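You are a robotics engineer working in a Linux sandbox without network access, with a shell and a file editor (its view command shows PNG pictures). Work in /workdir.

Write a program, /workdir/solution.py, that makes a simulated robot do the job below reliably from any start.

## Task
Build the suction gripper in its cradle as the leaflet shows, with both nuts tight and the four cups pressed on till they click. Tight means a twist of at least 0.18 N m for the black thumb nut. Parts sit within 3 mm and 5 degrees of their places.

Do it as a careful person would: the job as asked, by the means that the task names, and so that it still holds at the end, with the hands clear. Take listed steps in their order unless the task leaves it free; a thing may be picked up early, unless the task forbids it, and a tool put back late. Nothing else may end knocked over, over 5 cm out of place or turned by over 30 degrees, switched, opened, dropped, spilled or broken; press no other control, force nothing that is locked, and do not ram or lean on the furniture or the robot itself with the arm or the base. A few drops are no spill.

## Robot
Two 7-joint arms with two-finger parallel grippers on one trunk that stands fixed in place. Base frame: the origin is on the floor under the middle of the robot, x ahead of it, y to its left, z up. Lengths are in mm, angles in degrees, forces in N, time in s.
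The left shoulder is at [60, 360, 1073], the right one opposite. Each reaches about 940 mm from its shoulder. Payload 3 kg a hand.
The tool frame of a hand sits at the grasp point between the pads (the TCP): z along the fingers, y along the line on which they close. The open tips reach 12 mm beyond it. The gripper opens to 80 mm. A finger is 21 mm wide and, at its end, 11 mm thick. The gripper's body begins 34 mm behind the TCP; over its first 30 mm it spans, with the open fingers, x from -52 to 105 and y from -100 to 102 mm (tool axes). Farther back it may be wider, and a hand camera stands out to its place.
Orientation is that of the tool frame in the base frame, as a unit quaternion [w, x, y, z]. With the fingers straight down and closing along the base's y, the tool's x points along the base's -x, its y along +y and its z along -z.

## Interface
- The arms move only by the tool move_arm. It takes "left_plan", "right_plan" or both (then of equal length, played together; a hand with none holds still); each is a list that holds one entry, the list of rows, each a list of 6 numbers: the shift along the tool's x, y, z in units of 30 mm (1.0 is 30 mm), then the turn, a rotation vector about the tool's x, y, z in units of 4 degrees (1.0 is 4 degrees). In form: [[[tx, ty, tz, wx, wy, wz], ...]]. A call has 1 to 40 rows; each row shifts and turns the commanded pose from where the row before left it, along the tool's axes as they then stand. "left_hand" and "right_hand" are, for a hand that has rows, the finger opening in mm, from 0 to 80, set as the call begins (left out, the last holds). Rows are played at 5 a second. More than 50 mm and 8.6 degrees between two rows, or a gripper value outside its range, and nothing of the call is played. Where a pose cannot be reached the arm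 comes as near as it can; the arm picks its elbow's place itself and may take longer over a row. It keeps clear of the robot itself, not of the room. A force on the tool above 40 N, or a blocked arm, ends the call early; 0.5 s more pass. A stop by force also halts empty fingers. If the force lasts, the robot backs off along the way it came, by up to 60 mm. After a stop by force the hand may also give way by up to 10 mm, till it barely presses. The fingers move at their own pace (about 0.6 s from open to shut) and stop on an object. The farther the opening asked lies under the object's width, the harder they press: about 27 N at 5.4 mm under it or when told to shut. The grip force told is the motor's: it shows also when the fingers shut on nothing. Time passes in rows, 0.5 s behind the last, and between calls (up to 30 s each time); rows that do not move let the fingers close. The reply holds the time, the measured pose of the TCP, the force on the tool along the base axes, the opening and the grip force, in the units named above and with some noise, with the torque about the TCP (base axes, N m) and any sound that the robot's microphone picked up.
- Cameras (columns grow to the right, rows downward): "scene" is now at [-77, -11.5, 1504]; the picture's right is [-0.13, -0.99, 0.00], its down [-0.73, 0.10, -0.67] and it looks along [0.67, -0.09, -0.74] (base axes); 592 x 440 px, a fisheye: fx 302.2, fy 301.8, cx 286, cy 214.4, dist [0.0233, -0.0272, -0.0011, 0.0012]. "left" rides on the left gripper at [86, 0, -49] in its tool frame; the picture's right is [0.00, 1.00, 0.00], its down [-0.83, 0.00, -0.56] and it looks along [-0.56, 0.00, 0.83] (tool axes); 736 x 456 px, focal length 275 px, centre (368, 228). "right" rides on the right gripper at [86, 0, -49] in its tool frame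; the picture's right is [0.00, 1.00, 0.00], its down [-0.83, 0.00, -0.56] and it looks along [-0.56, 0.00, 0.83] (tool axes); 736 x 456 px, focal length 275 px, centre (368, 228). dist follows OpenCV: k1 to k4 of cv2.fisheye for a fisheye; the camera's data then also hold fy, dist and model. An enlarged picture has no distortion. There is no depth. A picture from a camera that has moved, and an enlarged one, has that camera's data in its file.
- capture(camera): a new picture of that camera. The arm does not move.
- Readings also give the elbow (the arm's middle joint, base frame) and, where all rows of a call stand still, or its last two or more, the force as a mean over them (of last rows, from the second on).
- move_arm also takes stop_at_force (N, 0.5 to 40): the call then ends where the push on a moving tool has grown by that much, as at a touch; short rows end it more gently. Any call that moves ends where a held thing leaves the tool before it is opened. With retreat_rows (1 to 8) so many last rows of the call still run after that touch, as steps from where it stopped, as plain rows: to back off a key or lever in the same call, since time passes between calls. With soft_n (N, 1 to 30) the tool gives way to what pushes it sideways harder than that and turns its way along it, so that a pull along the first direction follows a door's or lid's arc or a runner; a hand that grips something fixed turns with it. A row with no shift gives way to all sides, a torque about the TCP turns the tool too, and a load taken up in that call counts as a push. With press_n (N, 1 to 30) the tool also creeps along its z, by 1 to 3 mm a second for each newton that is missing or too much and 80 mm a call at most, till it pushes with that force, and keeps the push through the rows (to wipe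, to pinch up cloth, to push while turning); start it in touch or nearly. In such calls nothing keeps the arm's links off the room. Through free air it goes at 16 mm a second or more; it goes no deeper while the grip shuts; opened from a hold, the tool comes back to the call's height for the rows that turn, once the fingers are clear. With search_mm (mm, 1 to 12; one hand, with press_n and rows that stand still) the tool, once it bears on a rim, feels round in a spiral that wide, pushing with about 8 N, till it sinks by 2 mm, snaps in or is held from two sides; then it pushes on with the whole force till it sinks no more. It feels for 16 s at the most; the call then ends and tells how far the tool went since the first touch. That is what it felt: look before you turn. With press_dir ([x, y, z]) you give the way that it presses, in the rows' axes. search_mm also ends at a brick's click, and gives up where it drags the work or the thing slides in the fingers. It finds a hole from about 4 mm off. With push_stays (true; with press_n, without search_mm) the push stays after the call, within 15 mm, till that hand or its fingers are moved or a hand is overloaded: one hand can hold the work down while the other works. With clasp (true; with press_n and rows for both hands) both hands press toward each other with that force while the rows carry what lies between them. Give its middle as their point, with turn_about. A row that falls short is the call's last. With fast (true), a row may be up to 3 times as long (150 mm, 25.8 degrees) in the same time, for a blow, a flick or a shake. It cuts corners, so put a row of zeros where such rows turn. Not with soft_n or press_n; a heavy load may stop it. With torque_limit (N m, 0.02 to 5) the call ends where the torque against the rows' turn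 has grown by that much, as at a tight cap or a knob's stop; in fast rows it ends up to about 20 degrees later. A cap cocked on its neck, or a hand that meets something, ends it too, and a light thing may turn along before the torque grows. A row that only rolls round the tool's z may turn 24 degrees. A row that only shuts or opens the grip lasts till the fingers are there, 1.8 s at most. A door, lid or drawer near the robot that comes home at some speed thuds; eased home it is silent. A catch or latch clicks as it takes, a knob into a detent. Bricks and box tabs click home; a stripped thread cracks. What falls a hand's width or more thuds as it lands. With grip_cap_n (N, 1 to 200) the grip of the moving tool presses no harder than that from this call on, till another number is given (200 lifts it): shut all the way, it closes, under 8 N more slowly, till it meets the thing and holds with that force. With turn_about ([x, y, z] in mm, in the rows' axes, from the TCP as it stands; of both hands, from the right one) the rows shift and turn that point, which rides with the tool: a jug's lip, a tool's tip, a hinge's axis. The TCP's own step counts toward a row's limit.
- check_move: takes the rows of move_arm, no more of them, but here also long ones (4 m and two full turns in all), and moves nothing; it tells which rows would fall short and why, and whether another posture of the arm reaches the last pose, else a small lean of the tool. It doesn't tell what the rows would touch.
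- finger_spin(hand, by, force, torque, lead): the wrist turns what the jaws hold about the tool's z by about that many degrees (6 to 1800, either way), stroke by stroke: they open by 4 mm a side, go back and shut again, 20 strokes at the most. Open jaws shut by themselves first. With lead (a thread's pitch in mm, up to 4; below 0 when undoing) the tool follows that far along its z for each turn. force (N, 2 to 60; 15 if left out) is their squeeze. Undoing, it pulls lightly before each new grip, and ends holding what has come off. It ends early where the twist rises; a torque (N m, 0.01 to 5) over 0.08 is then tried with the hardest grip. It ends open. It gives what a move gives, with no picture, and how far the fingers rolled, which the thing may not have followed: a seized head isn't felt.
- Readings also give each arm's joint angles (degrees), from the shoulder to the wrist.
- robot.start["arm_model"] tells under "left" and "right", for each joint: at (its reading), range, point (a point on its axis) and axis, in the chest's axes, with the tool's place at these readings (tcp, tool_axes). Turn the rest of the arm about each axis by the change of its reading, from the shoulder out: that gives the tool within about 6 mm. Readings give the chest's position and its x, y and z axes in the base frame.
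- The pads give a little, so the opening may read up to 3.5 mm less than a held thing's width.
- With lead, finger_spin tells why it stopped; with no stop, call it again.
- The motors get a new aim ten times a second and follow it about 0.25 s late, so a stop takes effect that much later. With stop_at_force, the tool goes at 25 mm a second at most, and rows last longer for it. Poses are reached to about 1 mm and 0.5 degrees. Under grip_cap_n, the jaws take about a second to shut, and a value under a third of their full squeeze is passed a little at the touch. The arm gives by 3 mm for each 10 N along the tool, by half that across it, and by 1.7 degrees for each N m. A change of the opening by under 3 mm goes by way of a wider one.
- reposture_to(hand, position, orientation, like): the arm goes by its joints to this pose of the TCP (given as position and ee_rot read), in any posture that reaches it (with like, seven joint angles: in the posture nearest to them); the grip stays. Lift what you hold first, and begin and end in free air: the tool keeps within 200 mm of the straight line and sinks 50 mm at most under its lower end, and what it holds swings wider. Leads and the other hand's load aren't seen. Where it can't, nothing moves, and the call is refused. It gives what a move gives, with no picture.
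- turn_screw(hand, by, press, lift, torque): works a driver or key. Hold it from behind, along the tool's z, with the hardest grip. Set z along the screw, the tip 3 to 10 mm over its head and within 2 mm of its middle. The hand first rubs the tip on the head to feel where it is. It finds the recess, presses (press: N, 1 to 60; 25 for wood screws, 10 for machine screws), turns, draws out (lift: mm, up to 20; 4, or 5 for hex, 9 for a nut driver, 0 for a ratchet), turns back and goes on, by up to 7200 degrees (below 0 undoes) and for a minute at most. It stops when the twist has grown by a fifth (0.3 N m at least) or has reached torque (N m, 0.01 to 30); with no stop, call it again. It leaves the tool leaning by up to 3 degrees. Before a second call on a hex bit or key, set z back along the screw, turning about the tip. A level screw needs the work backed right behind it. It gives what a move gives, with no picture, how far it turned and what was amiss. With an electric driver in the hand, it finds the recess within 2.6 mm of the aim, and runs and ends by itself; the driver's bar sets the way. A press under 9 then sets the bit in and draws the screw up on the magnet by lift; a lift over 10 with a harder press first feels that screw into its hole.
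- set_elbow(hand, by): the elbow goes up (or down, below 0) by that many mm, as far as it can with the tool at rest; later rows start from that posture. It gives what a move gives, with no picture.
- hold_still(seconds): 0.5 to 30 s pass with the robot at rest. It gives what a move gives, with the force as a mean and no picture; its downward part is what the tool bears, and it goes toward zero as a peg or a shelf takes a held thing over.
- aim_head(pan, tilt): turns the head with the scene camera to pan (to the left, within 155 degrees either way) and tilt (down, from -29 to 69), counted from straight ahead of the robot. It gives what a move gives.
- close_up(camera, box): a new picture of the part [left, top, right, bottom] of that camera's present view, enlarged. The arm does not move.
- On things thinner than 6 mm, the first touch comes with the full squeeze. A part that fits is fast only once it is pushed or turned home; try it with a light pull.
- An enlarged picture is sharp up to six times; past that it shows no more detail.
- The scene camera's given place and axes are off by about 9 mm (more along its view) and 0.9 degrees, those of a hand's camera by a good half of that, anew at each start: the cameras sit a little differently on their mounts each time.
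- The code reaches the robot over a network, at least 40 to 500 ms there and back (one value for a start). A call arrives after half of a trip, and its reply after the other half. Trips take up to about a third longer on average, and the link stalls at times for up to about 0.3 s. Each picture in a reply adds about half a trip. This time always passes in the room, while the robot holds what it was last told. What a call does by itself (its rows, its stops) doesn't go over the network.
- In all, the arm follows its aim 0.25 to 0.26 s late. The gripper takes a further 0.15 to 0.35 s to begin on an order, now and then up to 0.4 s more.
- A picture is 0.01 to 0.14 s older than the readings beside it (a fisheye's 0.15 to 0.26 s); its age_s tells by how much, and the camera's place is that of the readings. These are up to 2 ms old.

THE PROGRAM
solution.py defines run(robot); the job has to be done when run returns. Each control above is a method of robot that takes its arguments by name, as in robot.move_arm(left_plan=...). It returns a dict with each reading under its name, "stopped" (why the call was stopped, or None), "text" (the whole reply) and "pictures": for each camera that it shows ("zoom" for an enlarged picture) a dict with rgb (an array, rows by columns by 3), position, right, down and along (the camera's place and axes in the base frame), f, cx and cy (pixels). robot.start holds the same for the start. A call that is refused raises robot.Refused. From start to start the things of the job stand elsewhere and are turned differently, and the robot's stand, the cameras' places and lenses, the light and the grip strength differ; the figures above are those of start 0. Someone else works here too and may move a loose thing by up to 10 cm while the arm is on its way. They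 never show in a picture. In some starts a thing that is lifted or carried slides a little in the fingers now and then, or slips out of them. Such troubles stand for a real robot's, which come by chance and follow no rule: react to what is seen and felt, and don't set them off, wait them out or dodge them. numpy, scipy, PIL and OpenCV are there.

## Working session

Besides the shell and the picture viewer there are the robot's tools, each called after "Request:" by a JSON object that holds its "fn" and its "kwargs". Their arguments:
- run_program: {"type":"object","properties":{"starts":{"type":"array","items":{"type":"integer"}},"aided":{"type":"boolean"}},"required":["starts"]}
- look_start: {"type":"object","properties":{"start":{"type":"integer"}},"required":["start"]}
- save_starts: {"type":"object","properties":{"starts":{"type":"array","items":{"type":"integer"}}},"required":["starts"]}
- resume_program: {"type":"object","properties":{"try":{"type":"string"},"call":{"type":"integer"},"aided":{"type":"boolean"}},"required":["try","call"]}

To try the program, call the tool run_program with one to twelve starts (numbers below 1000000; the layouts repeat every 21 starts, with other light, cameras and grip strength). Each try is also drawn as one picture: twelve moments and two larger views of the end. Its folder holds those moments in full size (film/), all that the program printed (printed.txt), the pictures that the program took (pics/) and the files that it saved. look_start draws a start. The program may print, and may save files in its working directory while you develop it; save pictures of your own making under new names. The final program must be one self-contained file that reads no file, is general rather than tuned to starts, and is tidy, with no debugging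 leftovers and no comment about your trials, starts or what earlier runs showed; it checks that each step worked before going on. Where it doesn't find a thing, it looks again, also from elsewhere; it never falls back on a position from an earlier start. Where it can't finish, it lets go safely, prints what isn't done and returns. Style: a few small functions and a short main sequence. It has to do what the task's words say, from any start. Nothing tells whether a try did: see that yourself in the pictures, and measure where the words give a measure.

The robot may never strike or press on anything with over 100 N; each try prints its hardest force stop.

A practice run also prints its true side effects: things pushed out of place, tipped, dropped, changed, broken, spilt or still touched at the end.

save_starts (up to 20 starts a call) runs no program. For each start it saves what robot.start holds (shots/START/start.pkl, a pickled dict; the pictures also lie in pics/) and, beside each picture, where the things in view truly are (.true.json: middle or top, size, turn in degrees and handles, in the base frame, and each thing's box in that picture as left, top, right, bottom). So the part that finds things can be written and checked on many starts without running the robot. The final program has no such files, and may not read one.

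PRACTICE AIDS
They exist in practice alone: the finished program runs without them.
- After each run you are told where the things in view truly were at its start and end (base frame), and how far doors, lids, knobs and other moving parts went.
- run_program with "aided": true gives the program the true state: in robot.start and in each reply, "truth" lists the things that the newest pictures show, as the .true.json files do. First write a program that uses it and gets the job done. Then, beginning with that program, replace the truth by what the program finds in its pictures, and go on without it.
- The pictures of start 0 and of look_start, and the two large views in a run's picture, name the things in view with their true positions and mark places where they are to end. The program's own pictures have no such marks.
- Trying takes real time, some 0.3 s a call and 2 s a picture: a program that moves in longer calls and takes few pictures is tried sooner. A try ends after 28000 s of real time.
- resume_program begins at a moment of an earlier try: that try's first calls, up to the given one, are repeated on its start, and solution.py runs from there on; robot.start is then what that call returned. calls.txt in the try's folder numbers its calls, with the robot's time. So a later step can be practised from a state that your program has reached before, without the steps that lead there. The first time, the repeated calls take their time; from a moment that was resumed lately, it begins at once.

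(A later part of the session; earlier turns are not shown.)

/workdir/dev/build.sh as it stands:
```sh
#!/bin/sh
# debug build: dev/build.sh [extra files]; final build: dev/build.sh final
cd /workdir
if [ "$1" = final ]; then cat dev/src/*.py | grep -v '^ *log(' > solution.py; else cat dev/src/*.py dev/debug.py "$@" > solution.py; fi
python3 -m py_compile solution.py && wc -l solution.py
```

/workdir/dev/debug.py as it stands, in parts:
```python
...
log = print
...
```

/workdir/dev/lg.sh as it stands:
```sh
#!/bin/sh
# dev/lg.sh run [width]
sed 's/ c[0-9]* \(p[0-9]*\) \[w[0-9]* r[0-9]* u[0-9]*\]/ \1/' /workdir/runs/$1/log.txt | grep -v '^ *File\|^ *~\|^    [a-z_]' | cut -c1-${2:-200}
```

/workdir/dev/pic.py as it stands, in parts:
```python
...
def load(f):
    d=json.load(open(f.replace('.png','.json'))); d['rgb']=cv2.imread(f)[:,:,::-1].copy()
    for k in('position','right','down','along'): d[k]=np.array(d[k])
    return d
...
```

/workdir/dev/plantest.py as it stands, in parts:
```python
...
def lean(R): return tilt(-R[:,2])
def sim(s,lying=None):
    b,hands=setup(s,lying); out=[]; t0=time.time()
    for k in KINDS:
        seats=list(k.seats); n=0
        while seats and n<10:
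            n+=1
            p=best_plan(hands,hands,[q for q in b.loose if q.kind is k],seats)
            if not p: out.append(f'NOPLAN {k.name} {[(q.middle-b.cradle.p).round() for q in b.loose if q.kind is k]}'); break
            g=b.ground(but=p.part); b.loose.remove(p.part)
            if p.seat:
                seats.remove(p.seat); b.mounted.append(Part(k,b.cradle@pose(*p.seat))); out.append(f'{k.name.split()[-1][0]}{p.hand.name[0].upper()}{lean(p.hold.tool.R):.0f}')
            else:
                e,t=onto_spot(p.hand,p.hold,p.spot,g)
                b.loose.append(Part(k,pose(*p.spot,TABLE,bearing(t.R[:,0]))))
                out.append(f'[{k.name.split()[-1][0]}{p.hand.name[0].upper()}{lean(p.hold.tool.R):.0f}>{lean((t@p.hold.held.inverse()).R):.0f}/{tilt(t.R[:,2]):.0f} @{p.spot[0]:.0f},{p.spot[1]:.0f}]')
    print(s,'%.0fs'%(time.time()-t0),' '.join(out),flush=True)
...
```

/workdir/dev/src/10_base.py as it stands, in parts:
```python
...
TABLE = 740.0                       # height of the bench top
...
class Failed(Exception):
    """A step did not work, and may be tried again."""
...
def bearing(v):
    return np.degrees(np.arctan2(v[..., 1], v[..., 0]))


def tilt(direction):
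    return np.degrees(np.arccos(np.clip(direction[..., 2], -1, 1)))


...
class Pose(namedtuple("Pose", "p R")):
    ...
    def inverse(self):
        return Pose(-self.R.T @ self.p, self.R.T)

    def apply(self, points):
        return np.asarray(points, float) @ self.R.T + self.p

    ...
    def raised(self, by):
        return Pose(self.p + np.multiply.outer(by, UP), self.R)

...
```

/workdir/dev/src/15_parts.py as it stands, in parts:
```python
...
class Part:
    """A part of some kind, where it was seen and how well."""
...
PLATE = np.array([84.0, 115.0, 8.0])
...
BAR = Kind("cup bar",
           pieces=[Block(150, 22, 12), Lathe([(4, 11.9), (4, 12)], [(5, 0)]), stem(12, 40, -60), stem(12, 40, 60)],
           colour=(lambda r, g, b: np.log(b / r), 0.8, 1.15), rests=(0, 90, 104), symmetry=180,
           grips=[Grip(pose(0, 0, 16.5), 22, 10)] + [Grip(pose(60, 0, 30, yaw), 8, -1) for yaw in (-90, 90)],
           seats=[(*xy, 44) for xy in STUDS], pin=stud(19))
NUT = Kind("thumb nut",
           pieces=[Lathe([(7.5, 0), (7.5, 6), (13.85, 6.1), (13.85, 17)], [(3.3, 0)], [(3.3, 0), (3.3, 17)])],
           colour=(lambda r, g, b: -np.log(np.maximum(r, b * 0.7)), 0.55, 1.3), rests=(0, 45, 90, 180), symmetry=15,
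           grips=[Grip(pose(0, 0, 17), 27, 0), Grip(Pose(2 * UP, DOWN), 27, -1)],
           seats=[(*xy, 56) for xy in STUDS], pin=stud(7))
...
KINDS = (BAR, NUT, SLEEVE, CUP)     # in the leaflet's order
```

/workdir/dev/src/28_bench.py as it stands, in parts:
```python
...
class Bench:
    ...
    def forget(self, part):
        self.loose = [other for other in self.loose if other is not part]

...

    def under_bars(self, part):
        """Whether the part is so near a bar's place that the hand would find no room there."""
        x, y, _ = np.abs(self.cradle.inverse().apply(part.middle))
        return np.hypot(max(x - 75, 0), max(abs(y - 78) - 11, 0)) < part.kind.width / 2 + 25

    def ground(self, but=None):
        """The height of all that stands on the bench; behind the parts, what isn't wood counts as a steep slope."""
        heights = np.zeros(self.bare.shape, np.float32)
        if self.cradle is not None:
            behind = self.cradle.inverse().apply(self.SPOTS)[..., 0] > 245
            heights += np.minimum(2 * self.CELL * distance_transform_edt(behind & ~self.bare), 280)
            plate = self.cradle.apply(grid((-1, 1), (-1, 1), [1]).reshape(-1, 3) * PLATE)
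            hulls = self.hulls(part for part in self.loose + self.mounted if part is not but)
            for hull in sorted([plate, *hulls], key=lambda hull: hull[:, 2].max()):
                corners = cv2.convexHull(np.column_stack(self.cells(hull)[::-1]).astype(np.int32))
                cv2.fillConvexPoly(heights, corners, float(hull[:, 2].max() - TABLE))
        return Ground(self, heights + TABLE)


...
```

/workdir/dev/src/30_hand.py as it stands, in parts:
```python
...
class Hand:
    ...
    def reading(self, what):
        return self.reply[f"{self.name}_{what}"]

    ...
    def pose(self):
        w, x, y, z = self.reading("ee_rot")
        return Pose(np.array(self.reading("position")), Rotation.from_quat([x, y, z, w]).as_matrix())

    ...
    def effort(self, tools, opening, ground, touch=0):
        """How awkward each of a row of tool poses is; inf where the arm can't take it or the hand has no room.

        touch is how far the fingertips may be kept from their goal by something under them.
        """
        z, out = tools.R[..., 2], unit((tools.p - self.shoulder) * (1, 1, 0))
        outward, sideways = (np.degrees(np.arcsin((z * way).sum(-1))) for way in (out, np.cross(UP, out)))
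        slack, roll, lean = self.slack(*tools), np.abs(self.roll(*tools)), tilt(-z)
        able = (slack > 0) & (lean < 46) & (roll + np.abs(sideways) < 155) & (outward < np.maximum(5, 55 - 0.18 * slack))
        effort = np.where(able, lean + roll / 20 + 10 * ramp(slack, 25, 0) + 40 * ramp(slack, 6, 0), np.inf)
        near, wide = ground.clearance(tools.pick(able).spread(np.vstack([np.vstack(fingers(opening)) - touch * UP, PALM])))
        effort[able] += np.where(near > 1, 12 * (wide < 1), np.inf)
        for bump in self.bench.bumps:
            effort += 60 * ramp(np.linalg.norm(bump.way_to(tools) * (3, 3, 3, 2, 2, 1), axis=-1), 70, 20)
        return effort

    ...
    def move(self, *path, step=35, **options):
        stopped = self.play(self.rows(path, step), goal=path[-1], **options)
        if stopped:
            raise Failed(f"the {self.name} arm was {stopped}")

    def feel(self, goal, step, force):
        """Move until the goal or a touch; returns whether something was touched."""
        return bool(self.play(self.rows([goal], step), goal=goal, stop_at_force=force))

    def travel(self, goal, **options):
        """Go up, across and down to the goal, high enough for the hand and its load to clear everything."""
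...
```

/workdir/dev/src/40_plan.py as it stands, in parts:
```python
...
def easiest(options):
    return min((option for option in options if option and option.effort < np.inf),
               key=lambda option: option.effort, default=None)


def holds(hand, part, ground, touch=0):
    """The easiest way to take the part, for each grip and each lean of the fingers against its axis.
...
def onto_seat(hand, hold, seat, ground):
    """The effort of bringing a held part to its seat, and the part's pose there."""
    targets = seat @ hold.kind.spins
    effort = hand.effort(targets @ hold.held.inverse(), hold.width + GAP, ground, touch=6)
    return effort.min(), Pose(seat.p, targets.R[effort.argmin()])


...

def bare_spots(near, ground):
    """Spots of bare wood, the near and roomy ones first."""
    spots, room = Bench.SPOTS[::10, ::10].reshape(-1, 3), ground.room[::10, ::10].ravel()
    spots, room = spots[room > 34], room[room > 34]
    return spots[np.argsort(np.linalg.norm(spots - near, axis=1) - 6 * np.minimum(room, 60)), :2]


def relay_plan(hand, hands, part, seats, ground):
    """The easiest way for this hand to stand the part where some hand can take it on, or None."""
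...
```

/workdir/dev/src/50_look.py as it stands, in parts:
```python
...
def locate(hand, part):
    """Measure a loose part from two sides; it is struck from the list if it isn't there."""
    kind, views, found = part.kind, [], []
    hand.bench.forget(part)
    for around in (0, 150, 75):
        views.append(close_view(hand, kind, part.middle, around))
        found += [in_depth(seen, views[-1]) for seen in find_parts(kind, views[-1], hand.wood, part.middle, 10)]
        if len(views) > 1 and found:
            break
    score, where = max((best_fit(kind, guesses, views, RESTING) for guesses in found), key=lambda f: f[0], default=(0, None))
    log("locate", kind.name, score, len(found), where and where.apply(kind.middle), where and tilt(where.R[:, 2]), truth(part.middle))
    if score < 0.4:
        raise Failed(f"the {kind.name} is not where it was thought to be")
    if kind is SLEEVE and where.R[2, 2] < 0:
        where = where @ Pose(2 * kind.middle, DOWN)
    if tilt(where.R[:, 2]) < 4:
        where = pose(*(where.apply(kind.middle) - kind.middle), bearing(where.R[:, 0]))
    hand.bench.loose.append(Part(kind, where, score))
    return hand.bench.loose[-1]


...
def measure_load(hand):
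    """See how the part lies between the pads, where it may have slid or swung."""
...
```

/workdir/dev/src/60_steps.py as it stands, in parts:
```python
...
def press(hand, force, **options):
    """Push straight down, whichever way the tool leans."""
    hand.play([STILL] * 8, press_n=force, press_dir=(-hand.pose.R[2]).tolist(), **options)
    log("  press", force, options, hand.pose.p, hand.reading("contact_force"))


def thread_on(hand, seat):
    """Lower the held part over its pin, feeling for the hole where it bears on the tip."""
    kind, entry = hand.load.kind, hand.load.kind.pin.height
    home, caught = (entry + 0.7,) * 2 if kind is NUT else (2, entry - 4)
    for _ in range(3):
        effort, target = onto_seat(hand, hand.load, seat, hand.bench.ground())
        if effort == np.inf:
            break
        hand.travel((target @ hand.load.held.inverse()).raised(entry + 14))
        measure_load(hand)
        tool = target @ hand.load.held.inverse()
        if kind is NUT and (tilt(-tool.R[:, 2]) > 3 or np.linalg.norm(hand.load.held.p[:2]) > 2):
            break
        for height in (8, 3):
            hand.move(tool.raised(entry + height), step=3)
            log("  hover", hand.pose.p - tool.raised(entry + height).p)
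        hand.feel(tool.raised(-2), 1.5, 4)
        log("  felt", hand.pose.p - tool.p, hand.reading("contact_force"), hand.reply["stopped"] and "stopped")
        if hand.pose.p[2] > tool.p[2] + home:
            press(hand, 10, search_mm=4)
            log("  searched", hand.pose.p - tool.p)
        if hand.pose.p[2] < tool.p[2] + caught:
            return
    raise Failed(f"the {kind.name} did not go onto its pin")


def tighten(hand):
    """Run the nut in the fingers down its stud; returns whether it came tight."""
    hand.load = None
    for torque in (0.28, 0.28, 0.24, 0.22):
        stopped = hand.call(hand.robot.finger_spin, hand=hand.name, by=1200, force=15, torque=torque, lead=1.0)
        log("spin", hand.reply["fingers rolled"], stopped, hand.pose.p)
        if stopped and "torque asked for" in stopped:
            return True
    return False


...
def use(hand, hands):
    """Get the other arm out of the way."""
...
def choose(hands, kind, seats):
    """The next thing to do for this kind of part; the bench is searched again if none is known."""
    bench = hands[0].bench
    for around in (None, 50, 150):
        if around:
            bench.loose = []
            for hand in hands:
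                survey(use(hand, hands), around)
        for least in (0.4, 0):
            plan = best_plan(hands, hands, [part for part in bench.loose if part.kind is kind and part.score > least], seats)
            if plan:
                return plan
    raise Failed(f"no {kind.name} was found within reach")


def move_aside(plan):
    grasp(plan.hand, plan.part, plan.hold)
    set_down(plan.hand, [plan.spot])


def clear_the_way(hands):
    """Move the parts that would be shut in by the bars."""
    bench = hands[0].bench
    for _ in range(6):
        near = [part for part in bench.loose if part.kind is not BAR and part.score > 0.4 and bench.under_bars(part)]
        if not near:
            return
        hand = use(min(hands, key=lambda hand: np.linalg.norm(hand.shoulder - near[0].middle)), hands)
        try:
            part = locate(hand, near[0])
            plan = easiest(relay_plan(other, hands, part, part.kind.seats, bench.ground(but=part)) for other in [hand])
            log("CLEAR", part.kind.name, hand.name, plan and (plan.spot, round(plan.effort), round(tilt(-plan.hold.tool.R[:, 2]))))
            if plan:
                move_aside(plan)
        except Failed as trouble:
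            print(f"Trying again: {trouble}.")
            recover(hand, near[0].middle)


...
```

```bash
cd /workdir; R=$(ls runs | tail -1 | cut -d_ -f1); for s in 1 22 43; do echo == $s; dev/lg.sh ${R}_start$s 220; done
```

```text
== 1
  36 p7 seat 0.78 [0.23 0.28 0.31]
  48 p9 locate cup bar 0.65 2 [653.4  284.11 760.28] 0.51 T:bar 654,284,760 t0
  53 p10 unmoved 0.73 [-0.23 -0.15  0.36] T:bar 654,284,760 t0
  58 p10 grasp [ 0.07  0.31 -0.62] None
  60 p10 shut 21.40 20.90 [-0.40 -1.10 -0.10]
  66 p11 load 0.64 [ 0.37 -0.44 -0.57  0.18  1.04 -0.24] [713.56 159.03 839.54] T:bar 713,159,839 t0
  69 p11   hover [ 0.18  0.36 -0.  ]
  71 p11   hover [-0.12  0.26 -0.5 ]
  75 p11   felt [-0.32  0.26  0.6 ] [0.60 0.10 0.20] stopped
  90 p13 on_pin cup bar 0.59 [ 1.14 78.7  44.07] 0.87 -0.11 T:bar 714,162,804 t0
 100 p15 seat 0.76 [0.44 0.62 0.04]
 112 p17 locate thumb nut 0.68 2 [611.68 333.17 749.14] 1.03 T:nut 612,333,748 t0
 118 p18 unmoved 0.72 [-0.27 -0.67  0.21] T:nut 612,333,748 t0
 122 p18 grasp [0.35 0.67 0.54] None
 124 p18 shut 26.80 21.20 [0.70 0.30 0.20]
 128 p19 load 0.62 [-0.06 -0.32 -1.39 -0.06  0.05 -0.  ] [713.93 159.9  827.92] T:nut 714,160,826 t0
 139 p19 CAP 4.50 hover [4.41 0.38 9.58] end [4.71 0.68 7.48] lifted [4.61 0.48 9.88] f0 [-0.7 -0.6 -0.5] f1 [-0.4 -0.3  0.2]
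 148 p19 CAP 3.50 hover [ 2.91  0.58 10.48] end [ 3.01 -0.02  7.68] lifted [ 2.71 -0.12 11.28] f0 [-0.3  0.8 -0.6] f1 [-1.3 -0.6  0.5]
 158 p19 CAP 3 hover [4.01 0.58 9.98] end [ 3.71 -0.42  7.68] lifted [ 2.91 -0.12  9.78] f0 [ 0.5 -0.3  0.2] f1 [-0.3 -0.7  0.1]
 168 p19 CAP 2.50 hover [ 2.81 -0.22 10.48] end [ 2.81 -0.12  7.78] lifted [ 2.51 -0.02 10.18] f0 [-0.7 -0.7 -0.1] f1 [-0.4 -0.2 -0.5]
 177 p19 CAP 2 hover [ 1.91  0.18 10.38] end [ 0.81 -0.32  7.08] lifted [ 2.51  0.08 11.38] f0 [ 0.1  0.3 -0.3] f1 [-0.3  0.1  0.5]
 186 p19 CAP 1.50 hover [ 1.71 -0.02 10.28] end [ 0.61 -0.32  7.08] lifted [ 1.21  0.68 11.08] f0 [-1.   0.3 -1.1] f1 [0.4 0.2 0. ]
 196 p19 CAP 1 hover [1.21 0.28 9.68] end [ 0.41 -0.12  6.78] lifted [ 1.51  0.08 10.18] f0 [-0.2  0.   0.4] f1 [0.3 0.4 0.3]
 205 p19 CAP 0 hover [-0.69  0.28 10.28] end [-0.19  0.08  6.78] lifted [-0.39  0.08  9.78] f0 [ 0.  -0.8  0.2] f1 [-0.8  0.1 -0.7]
 270 p19 spin 1070.00 None [712.6 161.3 819.6]
 333 p19 spin 900.00 None [713.3 161.  817.5]
 390 p19 spin 467.00 the twist at the wrist rose to the torque asked for [713.2 160.2 817. ]
 393 p19 tight True
 402 p21 on_pin thumb nut 0.65 [-1.02 77.58 55.68] 0.21 0.25 T:nut 713,160,804 t0
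 410 p23 seat 0.79 [-0.91 -1.09 -0.05]
 421 p25 seat 0.81 [-1.12 -1.2  -0.07]
== 22
  35 p7 seat 0.85 [ 0.03 -0.06 -0.04]
  47 p9 locate cup bar 0.78 2 [653.44 284.11 760.19] 0.31 T:bar 654,284,760 t0
  52 p10 unmoved 0.83 [ 0.14 -0.07  0.2 ] T:bar 654,284,760 t0
  56 p10 grasp [-0.68  0.98 -0.51] None
  58 p10 shut 21.20 31.00 [-0.60 -0.30 0.30]
  64 p11 load 0.76 [ 0.3  -0.11 -1.33  0.29  0.37  0.04] [713.66 161.2  838.23] T:bar 714,161,838 t0
  67 p11   hover [-0.4   0.34  0.39]
  68 p11   hover [ 0.6  -0.66 -0.41]
  72 p11   felt [ 1.2  -0.36  3.59] [-0.20 0.10 -0.40] stopped
  90 p11   press 10 {'search_mm': 4} [712.8 160.2 800.1] [8.80 4.40 4.60]
  90 p11   searched [-1.9  -0.46  0.19]
 106 p13 on_pin cup bar 0.53 [-1.19 77.52 43.78] 0.18 0.46 T:bar 712,160,804 t0
 114 p15 seat 0.88 [-1.01 -0.99 -0.19]
 126 p17 locate thumb nut 0.72 2 [611.39 332.95 747.86] 0.57 T:nut 612,333,748 t0
 132 p18 unmoved 0.75 [ 0.16 -0.17  0.1 ] T:nut 612,333,748 t0
 137 p18 grasp [ 0.03  0.88 -0.64] None
 138 p18 shut 26.40 30.20 [-0.10 1.10 -0.20]
 142 p19 load 0.70 [-0.19 -0.04 -1.36 -0.02 -0.27 -0.  ] [711.25 157.79 827.32] T:nut 711,158,827 t0
 152 p19 CAP 4.50 hover [0.25 3.85 9.68] end [0.75 4.05 7.28] lifted [-0.35  4.45  9.88] f0 [-0.4 -0.7  0. ] f1 [-0.3  0.  -1.1]
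 162 p19 CAP 3.50 hover [-0.75  3.45  9.58] end [1.25 4.35 7.08] lifted [0.75 4.05 8.38] f0 [ 0.1 -0.8 -0.5] f1 [ 0.   0.9 -0.1]
 171 p19 CAP 3 hover [-0.35  1.45  9.68] end [-0.05  1.65  6.38] lifted [-0.05  1.55  9.58] f0 [-0.7  0.1 -0.3] f1 [-0.2  0.1 -0.8]
 180 p19 CAP 2.50 hover [-0.05  2.45  9.88] end [0.45 2.45 6.58] lifted [-0.25  2.35  6.48] f0 [-0.4  1.  -0.4] f1 [ 2.2 -3.1 -3.2]
 246 p19 spin 1070.00 None [713.7 160.8 816.6]
 309 p19 spin 900.00 None [712.9 160.9 814.9]
 353 p19 spin 235.00 the twist at the wrist rose to the torque asked for [714.9 160.  814.4]
 355 p19 tight True
 366 p21 on_pin thumb nut 0.68 [-0.64 78.41 55.98] 0.14 -0.14 T:bar 713,161,804 t0
 373 p23 seat 0.84 [-0.39 -0.22 -0.34]
 384 p25 seat 0.86 [-0.38  0.48  0.03]
== 43
  37 p7 seat 0.80 [ 0.01 -0.2  -0.09]
  49 p9 locate cup bar 0.73 2 [653.56 284.8  759.7 ] 1.11 T:bar 654,284,760 t0
  54 p10 unmoved 0.76 [ 0.18 -0.49  0.03] T:bar 654,284,760 t0
  59 p10 grasp [ 0.05 -0.1   0.4 ] None
  61 p10 shut 21.30 38.40 [0.60 0.00 -0.40]
  67 p11 load 0.71 [ 0.26 -0.02 -0.89 -0.03 -0.13 -0.03] [713.55 161.27 837.29] T:bar 714,161,837 t0
  70 p11   hover [-0.04  0.31 -0.07]
  72 p11   hover [ 0.36 -0.19  0.23]
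  76 p11   felt [ 0.46 -0.39  1.73] [-0.10 -0.50 -0.40] stopped
  92 p13 on_pin cup bar 0.71 [ 1.43 77.63 43.99] 0.32 -0.17 T:bar 715,161,804 t0
 101 p15 seat 0.86 [ 0.77 -0.14 -0.14]
 114 p17 locate thumb nut 0.69 2 [611.11 333.15 747.23] 0.93 T:nut 611,333,748 t0
 120 p18 unmoved 0.75 [ 0.34 -0.22  0.35] T:nut 611,333,748 t0
 125 p18 grasp [-0.52  0.03 -0.17] None
 127 p18 shut 27.20 37.70 [0.30 0.70 0.30]
 130 p19 load 0.72 [-0.12 -0.08 -1.4  -0.03  0.03 -0.  ] [715.19 161.09 826.63] T:nut 715,161,827 t1
 141 p19 CAP 4.50 hover [-2.85 -2.12 10.16] end [-3.25 -3.92  7.06] lifted [-3.55 -3.42 10.06] f0 [-0.8  0.3  0.6] f1 [ 0.  -0.6  0. ]
 151 p19 CAP 3.50 hover [-1.75 -2.52 10.16] end [-1.35 -2.42  7.06] lifted [-1.45 -2.22 10.26] f0 [-0.3 -0.1 -0.7] f1 [-0.4  0.2  0.2]
 161 p19 CAP 3 hover [-2.25 -2.02 10.46] end [-2.35 -2.12  7.16] lifted [-2.55 -2.02  9.96] f0 [ 0.2 -0.4 -0.2] f1 [ 0.  -0.1 -0.2]
 171 p19 CAP 2.50 hover [-1.45 -1.52 10.26] end [-1.55 -1.82  6.96] lifted [-2.05 -1.72  9.26] f0 [-0.2 -0.5 -1.1] f1 [-0.6  1.3  0.8]
 181 p19 CAP 2 hover [-1.55 -1.52  9.66] end [-1.25 -1.62  7.06] lifted [-1.55 -1.72  9.16] f0 [0.  0.  0.3] f1 [-0.6  0.2  0.3]
 190 p19 CAP 1.50 hover [-1.95 -0.92 10.46] end [-0.55 -0.52  5.96] lifted [-1.05 -0.62  8.96] f0 [0.8 0.4 0.1] f1 [-1.5  0.2  1. ]
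 200 p19 CAP 1 hover [-1.25 -0.92 10.06] end [-0.45 -0.42  5.86] lifted [-0.15 -0.82  8.66] f0 [ 0.2  0.2 -0.2] f1 [-0.1  0.4  0. ]
 210 p19 CAP 0 hover [-0.05 -0.62  9.46] end [ 0.25 -0.72  6.06] lifted [ 0.15 -0.62  9.36] f0 [ 0.6  0.  -0.2] f1 [-0.8  0.6 -0.8]
 276 p19 spin 1070.00 None [714.  160.2 819.5]
 339 p19 spin 900.00 None [713.5 160.9 817.3]
 386 p19 spin 364.00 the twist at the wrist rose to the torque asked for [713.6 161.  816.7]
 388 p19 tight True
 398 p21 on_pin thumb nut 0.66 [ 0.77 77.6  55.22] 0.05 0.02 T:nut 714,160,804 t0
 406 p23 seat 0.81 [ 1.16 -0.44 -0.16]
 417 p25 seat 0.84 [ 1.15 -0.65 -0.29]
```

```bash
cd /workdir
python3 - <<'E'
def sub(f,a,b,n=1):
    s=open(f).read(); assert a in s,(f,a); open(f,'w').write(s.replace(a,b,n))
f='dev/src/60_steps.py'
s=open(f).read()
a=s.index('def thread_on');b=s.index('def tighten')
s=s[:a]+'''def lower(hand, tool):
    """Feel down toward the tool's pose, anew if the arm has strayed; returns the height that is left."""
    gap = hand.load.kind.pin.height + 1
    hand.move(tool.raised(gap + 7), step=3)
    for _ in range(3):
        hand.move(tool.raised(gap + 2), step=3)
        log("  hover", hand.pose.p - tool.raised(gap + 2).p)
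        hand.feel(tool.raised(-2), 1.5, 4)
        *stray, gap = hand.pose.p - tool.p
        log("  felt", hand.pose.p - tool.p, hand.reading("contact_force"), hand.reply["stopped"] and "stopped")
        if gap < 2 or np.hypot(*stray) < 0.9:
            break
    return gap


def thread_on(hand, seat):
    """Put the held part over its pin, feeling for the hole where it bears on the tip."""
    kind, entry = hand.load.kind, hand.load.kind.pin.height
    for _ in range(3):
        effort, target = onto_seat(hand, hand.load, seat, hand.bench.ground())
        if effort == np.inf:
            break
        hand.travel((target @ hand.load.held.inverse()).raised(entry + 14))
        measure_load(hand)
        tool = target @ hand.load.held.inverse()
        if kind is NUT and (tilt(-tool.R[:, 2]) > 3 or np.linalg.norm(hand.load.held.p[:2]) > 2):
            break
        gap = lower(hand, tool)
        if kind is not NUT and gap > 2:
            press(hand, 10, search_mm=3)
            gap = hand.pose.p[2] - tool.p[2]
            log("  searched", hand.pose.p - tool.p)
        if gap < entry + (2 if kind is NUT else -4):
            return
    raise Failed(f"the {kind.name} did not go onto its pin")


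'''+s[b:]
open(f,'w').write(s)
sub('dev/src/50_look.py','''        where = pose(*(where.apply(kind.middle) - kind.middle), bearing(where.R[:, 0]))
''','''        x, y, z = where.apply(kind.middle) - kind.middle
        floor = min((TABLE, TABLE + PLATE[2]), key=lambda floor: abs(floor - z))
        where = pose(x, y, floor if abs(floor - z) < 2.5 else z, bearing(where.R[:, 0]))
''')
s=open('dev/plantest.py').read()
s=s.replace('''    for k in KINDS:
        seats''','''    for q in [q for q in b.loose if q.kind is not BAR and b.under_bars(q)]:
        h=min(hands,key=lambda h:np.linalg.norm(h.shoulder-q.middle))
        p=relay_plan(h,hands,q,q.kind.seats,b.ground(but=q)); out.append(f'<{q.kind.name} {(q.middle-b.cradle.p).round()[:2]} {p and round(lean(p.hold.tool.R))}>')
        if p: b.forget(q); b.loose.append(Part(q.kind,pose(*p.spot,TABLE)))
    for k in KINDS:
        seats''')
open('dev/plantest.py','w').write(s)
E
dev/build.sh; export OMP_NUM_THREADS=1; (python3 dev/plantest.py 0 1 2 3 4 5 6 7 8 9 > /tmp/p1 &  python3 dev/plantest.py 10 11 12 13 14 15 16 17 18 19 > /tmp/p2; wait); cat /tmp/p1 /tmp/p2
```

```text
1280 solution.py
0 13s bR0 bL0 nL0 nR0 sR0 sR0 sR0 NOPLAN sleeve [array([130., 114.,   9.])] cR0 cR0 cR20 [cR30>40/0 @660,-340] cR0
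1 15s bL0 bL10 nL0 nR0 sL0 sL0 sR0 sL10 cR0 cR10 cR20 [cR20>20/0 @680,-100] cL0
2 12s bR0 bL0 nL0 nR0 sL0 sL0 sL0 sR0 cL0 cR0 cR0 cR10
3 13s bR0 [bL10>10/0 @840,380] bL0 nR0 nL0 sR0 sL0 sL0 [sR30>40/20 @580,180] sR0 cL0 cR0 cR0 [cR30>30/0 @800,-160] cR20
4 14s bL0 bR0 nL0 nR0 sL0 sL0 sL0 [sL30>30/0 @820,180] sL20 cR0 cR0 cR0 cR20
5 17s bR0 bL0 nL0 nR0 sL0 sL0 sL10 [sL40>40/0 @640,160] sR0 cR0 cR0 cR20 [cR30>30/0 @840,-440] cR20
6 31s <sleeve [-72.  99.] 0> bL0 bR0 nL0 nR0 sL0 sR0 sL0 NOPLAN sleeve [array([ 98., 120.,   8.])] cR0 cR0 cR10 [cR0>0/0 @580,-220] cL0
7 11s bL0 bR10 nL0 nR0 sR0 sL10 sL20 [sL30>30/0 @680,80] sR0 cR0 cR0 [cR40>40/0 @820,-540] cR0 [cR10>10/70 @820,-540] cR0
8 10s <sleeve [-99. 103.] 0> bR0 bR0 nL0 [nR30>30/0 @820,-480] nR0 sL0 sR0 sR0 sL0 cR0 cR0 cR0 cR20
9 12s bR0 bL0 nR0 [nL10>10/0 @840,380] nL0 sL0 sL0 sL0 sL20 cR0 cR0 cR0 cR20
10 15s bL0 bR0 nR0 nL0 sL0 sL0 sL0 [sL30>30/0 @840,380] sL20 cR0 cR0 cR0 [cR30>30/0 @840,-400] cR20
11 11s bR0 bL0 nR0 [nR10>10/0 @820,-220] nR0 sL0 sL0 sR0 sL20 cR0 cR0 cR0 cR20
12 21s <sleeve [-102.   93.] 0> bR0 bL0 nL0 nR0 sL0 sL0 sR0 sL10 cR0 cR0 [cR30>30/0 @780,-80] cR10 [cR40>40/0 @680,-100] cL0
13 15s bR10 [bL0>0/0 @640,120] bR0 nL0 nR0 sR0 sL0 sL0 [sL40>40/0 @660,120] sR0 cR0 cR0 cR0 cR10
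14 9s <sleeve [ 56. 110.] 0> bL0 bR0 nR0 nL0 sL0 sL0 sL0 sL20 cR0 cR0 cR10 cR20
15 12s bL0 bR0 nL0 nR0 sL0 sL0 sL0 sL20 cR0 cR0 cR0 [cR30>30/0 @800,-160] cR20
16 22s bL0 bL0 nL0 nL0 sL0 sL0 sL10 sL20 cR0 cL0 cR20 [cR0>0/0 @600,-200] cL0
17 12s bL0 bL0 nR0 nL0 sL0 sR0 [sL30>30/0 @820,240] sL0 [sL40>40/0 @820,460] sL10 cR0 cL0 cR10 [cR20>20/0 @680,-100] cL0
18 10s bR0 bL0 nR0 nL0 sL0 sL0 sL0 sL20 cR0 cR0 [cR30>30/0 @840,-400] cR0 NOPLAN cup [array([ 130., -104.,   16.])]
19 12s <cup [  75. -115.] 10> <cup [-102.  -87.] 0> bL0 bR0 nL0 nR0 sL0 sL0 sL0 sL10 cR0 cL0 cL0 [cR40>40/0 @780,-80] cR10
```

```bash
cd /workdir && python3 - <<'E'
def sub(f,a,b,n=1):
    s=open(f).read(); assert a in s,(f,a); open(f,'w').write(s.replace(a,b,n))
f='dev/src/28_bench.py'
s=open(f).read()
a=s.index('    def under_bars');b=s.index('    def ground')
s=s[:a]+s[b:]
s=s.replace('''    def ground(self, but=None):
        """The height of all that stands on the bench; behind the parts, what isn't wood counts as a steep slope."""''','''    def ground(self, but=None, ahead=()):
        """The height of all that stands on the bench; behind the parts, what isn't wood counts as a steep slope.

        ahead: the kinds that count as mounted already, with some margin.
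        """''')
s=s.replace('''            hulls = self.hulls(part for part in self.loose + self.mounted if part is not but)
''','''            coming = [Part(kind, self.cradle @ pose(*seat) @ pose(x, y, 2))
                      for kind in ahead for seat in kind.seats for x, y in product((-3, 3), repeat=2)]
            hulls = self.hulls(part for part in self.loose + self.mounted + coming if part is not but)
''')
open(f,'w').write(s)
f='dev/src/40_plan.py'
sub(f,'''def bare_spots''','''def shut_in(hands, part, but):
    """Whether no hand could take the part once the build has come to its kind."""
    bench = hands[0].bench
    if np.linalg.norm(part.middle - bench.cradle.p) > 220:
        return False
    ground = bench.ground(but, ahead=KINDS[:KINDS.index(part.kind) + 1])
    return not any(hold for hand in hands for hold in holds(hand, part, ground))


def bare_spots''')
sub(f,'''            if plan:
                return plan
    return None''','''            if plan and not shut_in(takers, there, part):
                return plan
    return None''')
f='dev/src/60_steps.py'
sub(f,'part.score > 0.4 and bench.under_bars(part)]','part.score > 0.4 and shut_in(hands, part, part)]')
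sub(f,'''        hand = use(min(hands, key=lambda hand: np.linalg.norm(hand.shoulder - near[0].middle)), hands)
        try:
            part = locate(hand, near[0])
            plan = easiest(relay_plan(other, hands, part, part.kind.seats, bench.ground(but=part)) for other in [hand])
''','''        hand = use(min(hands, key=lambda hand: np.linalg.norm(hand.shoulder - near[0].middle)), hands)
        try:
            part = locate(hand, near[0])
            plan = relay_plan(hand, hands, part, part.kind.seats, bench.ground(but=part))
''')
sub(f,'''            if plan:
                move_aside(plan)
        except''','''            if plan:
                move_aside(plan)
            else:
                part.score = 0.4
        except''')
sub(f,'"""Move the parts that would be shut in by the bars."""','"""Move the parts that would be shut in by the build."""')
sub('dev/plantest.py','b.under_bars(q)','shut_in(hands,q,q)')
E
dev/build.sh; export OMP_NUM_THREADS=1; (python3 dev/plantest.py 0 1 2 3 4 5 6 7 8 9 > /tmp/p1 &  python3 dev/plantest.py 10 11 12 13 14 15 16 17 18 19 > /tmp/p2; wait); cat /tmp/p1 /tmp/p2
```

```text
1291 solution.py
0 14s <sleeve [130. 114.] 30> bR0 bL0 nL0 nR0 sR0 sR0 sR0 sR0 cR0 cR0 cR20 [cR30>40/0 @660,-340] cR0
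1 15s bL0 bL10 nL0 nR0 sL0 sL0 sR0 sL10 cR0 cR10 cR20 [cR20>20/0 @680,-100] cL0
2 13s bR0 bL0 nL0 nR0 sL0 sL0 sL0 sR0 cL0 cR0 cR0 cR10
3 15s bR0 [bL10>10/0 @840,380] bL0 nR0 nL0 sR0 sL0 sL0 [sR30>40/20 @580,180] sR0 cL0 cR0 cR0 [cR30>30/0 @800,-160] cR20
4 13s bL0 bR0 nL0 nR0 sL0 sL0 sL0 [sL30>30/0 @820,180] sL20 cR0 cR0 cR0 cR20
5 21s bR0 bL0 nL0 nR0 sL0 sL0 sL10 [sL40>40/0 @640,160] sR0 cR0 cR0 cR20 [cR30>30/0 @840,-440] cR20
6 41s <sleeve [ 98. 120.] 10> bL0 bR0 nL0 nR0 sL0 sL0 sL0 [sL30>30/0 @600,140] sR10 cR0 cR0 cR10 [cR0>0/0 @580,-220] cL0
7 17s bL0 bR10 nL0 nR0 sR0 sL10 sL20 [sL30>30/0 @680,80] sR0 cR0 cR0 [cR40>40/0 @820,-540] cR0 [cR10>10/70 @820,-540] cR0
8 14s bR0 bR0 nL0 [nR30>30/0 @820,-480] nR0 sL0 sL0 sL0 sR20 cR0 cR0 cR0 cR20
9 14s bR0 bL0 nR0 [nL10>10/0 @840,380] nL0 sL0 sL0 sL0 sL20 cR0 cR0 cR0 cR20
10 15s bL0 bR0 nR0 nL0 sL0 sL0 sL0 [sL30>30/0 @840,380] sL20 cR0 cR0 cR0 [cR30>30/0 @840,-400] cR20
11 13s bR0 bL0 nR0 [nR10>10/0 @820,-220] nR0 sL0 sL0 sR0 sL20 cR0 cR0 cR0 cR20
12 20s bR0 bL0 nL0 nR0 sL0 sL0 sL0 sR10 cR0 cR0 [cR30>30/0 @780,-80] cR10 [cR40>40/0 @680,-100] cL0
13 17s bR10 [bL0>0/0 @640,120] bR0 nL0 nR0 sR0 sL0 sL0 [sL40>40/0 @660,120] sR0 cR0 cR0 cR0 cR10
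14 13s bL0 bR0 nR0 nL0 sL0 sL0 sL0 [sL30>30/0 @680,200] sL20 cR0 cR0 cR10 cR20
15 14s bL0 bR0 nL0 nR0 sL0 sL0 sL0 sL20 cR0 cR0 cR0 [cR30>30/0 @800,-160] cR20
16 28s bL0 bL0 nL0 nL0 sL0 sL0 sL10 sL20 cR0 cL0 cR20 [cR0>0/0 @600,-200] cL0
17 17s bL0 bL0 nR0 nL0 sL0 sR0 [sL30>30/0 @820,240] sL0 [sL40>40/0 @820,460] sL10 cR0 cL0 cR10 [cR20>20/0 @680,-100] cL0
18 17s <cup [ 130. -104.] 20> bR0 bL0 nR0 nL0 sL0 sL0 sL0 sL20 cR0 cR0 cR0 [cR30>30/0 @840,-400] cR20
19 15s bL0 bR0 nL0 nR0 sL0 sL0 sL0 sL10 cR0 cR20 [cL30>30/0 @580,-80] cL0 [cR40>40/0 @680,-100] cL0<string>:645: RuntimeWarning: invalid value encountered in arcsin
```

```bash
cd /workdir && sed -i 's/outward, sideways = (np.degrees(np.arcsin((z \* way).sum(-1))) for way in/outward, sideways = (np.degrees(np.arcsin(np.clip((z * way).sum(-1), -1, 1))) for way in/' dev/src/30_hand.py && grep -n arcsin dev/src/30_hand.py && dev/build.sh
```

```text
59:        outward, sideways = (np.degrees(np.arcsin(np.clip((z * way).sum(-1), -1, 1))) for way in (out, np.cross(UP, out)))
1291 solution.py
```

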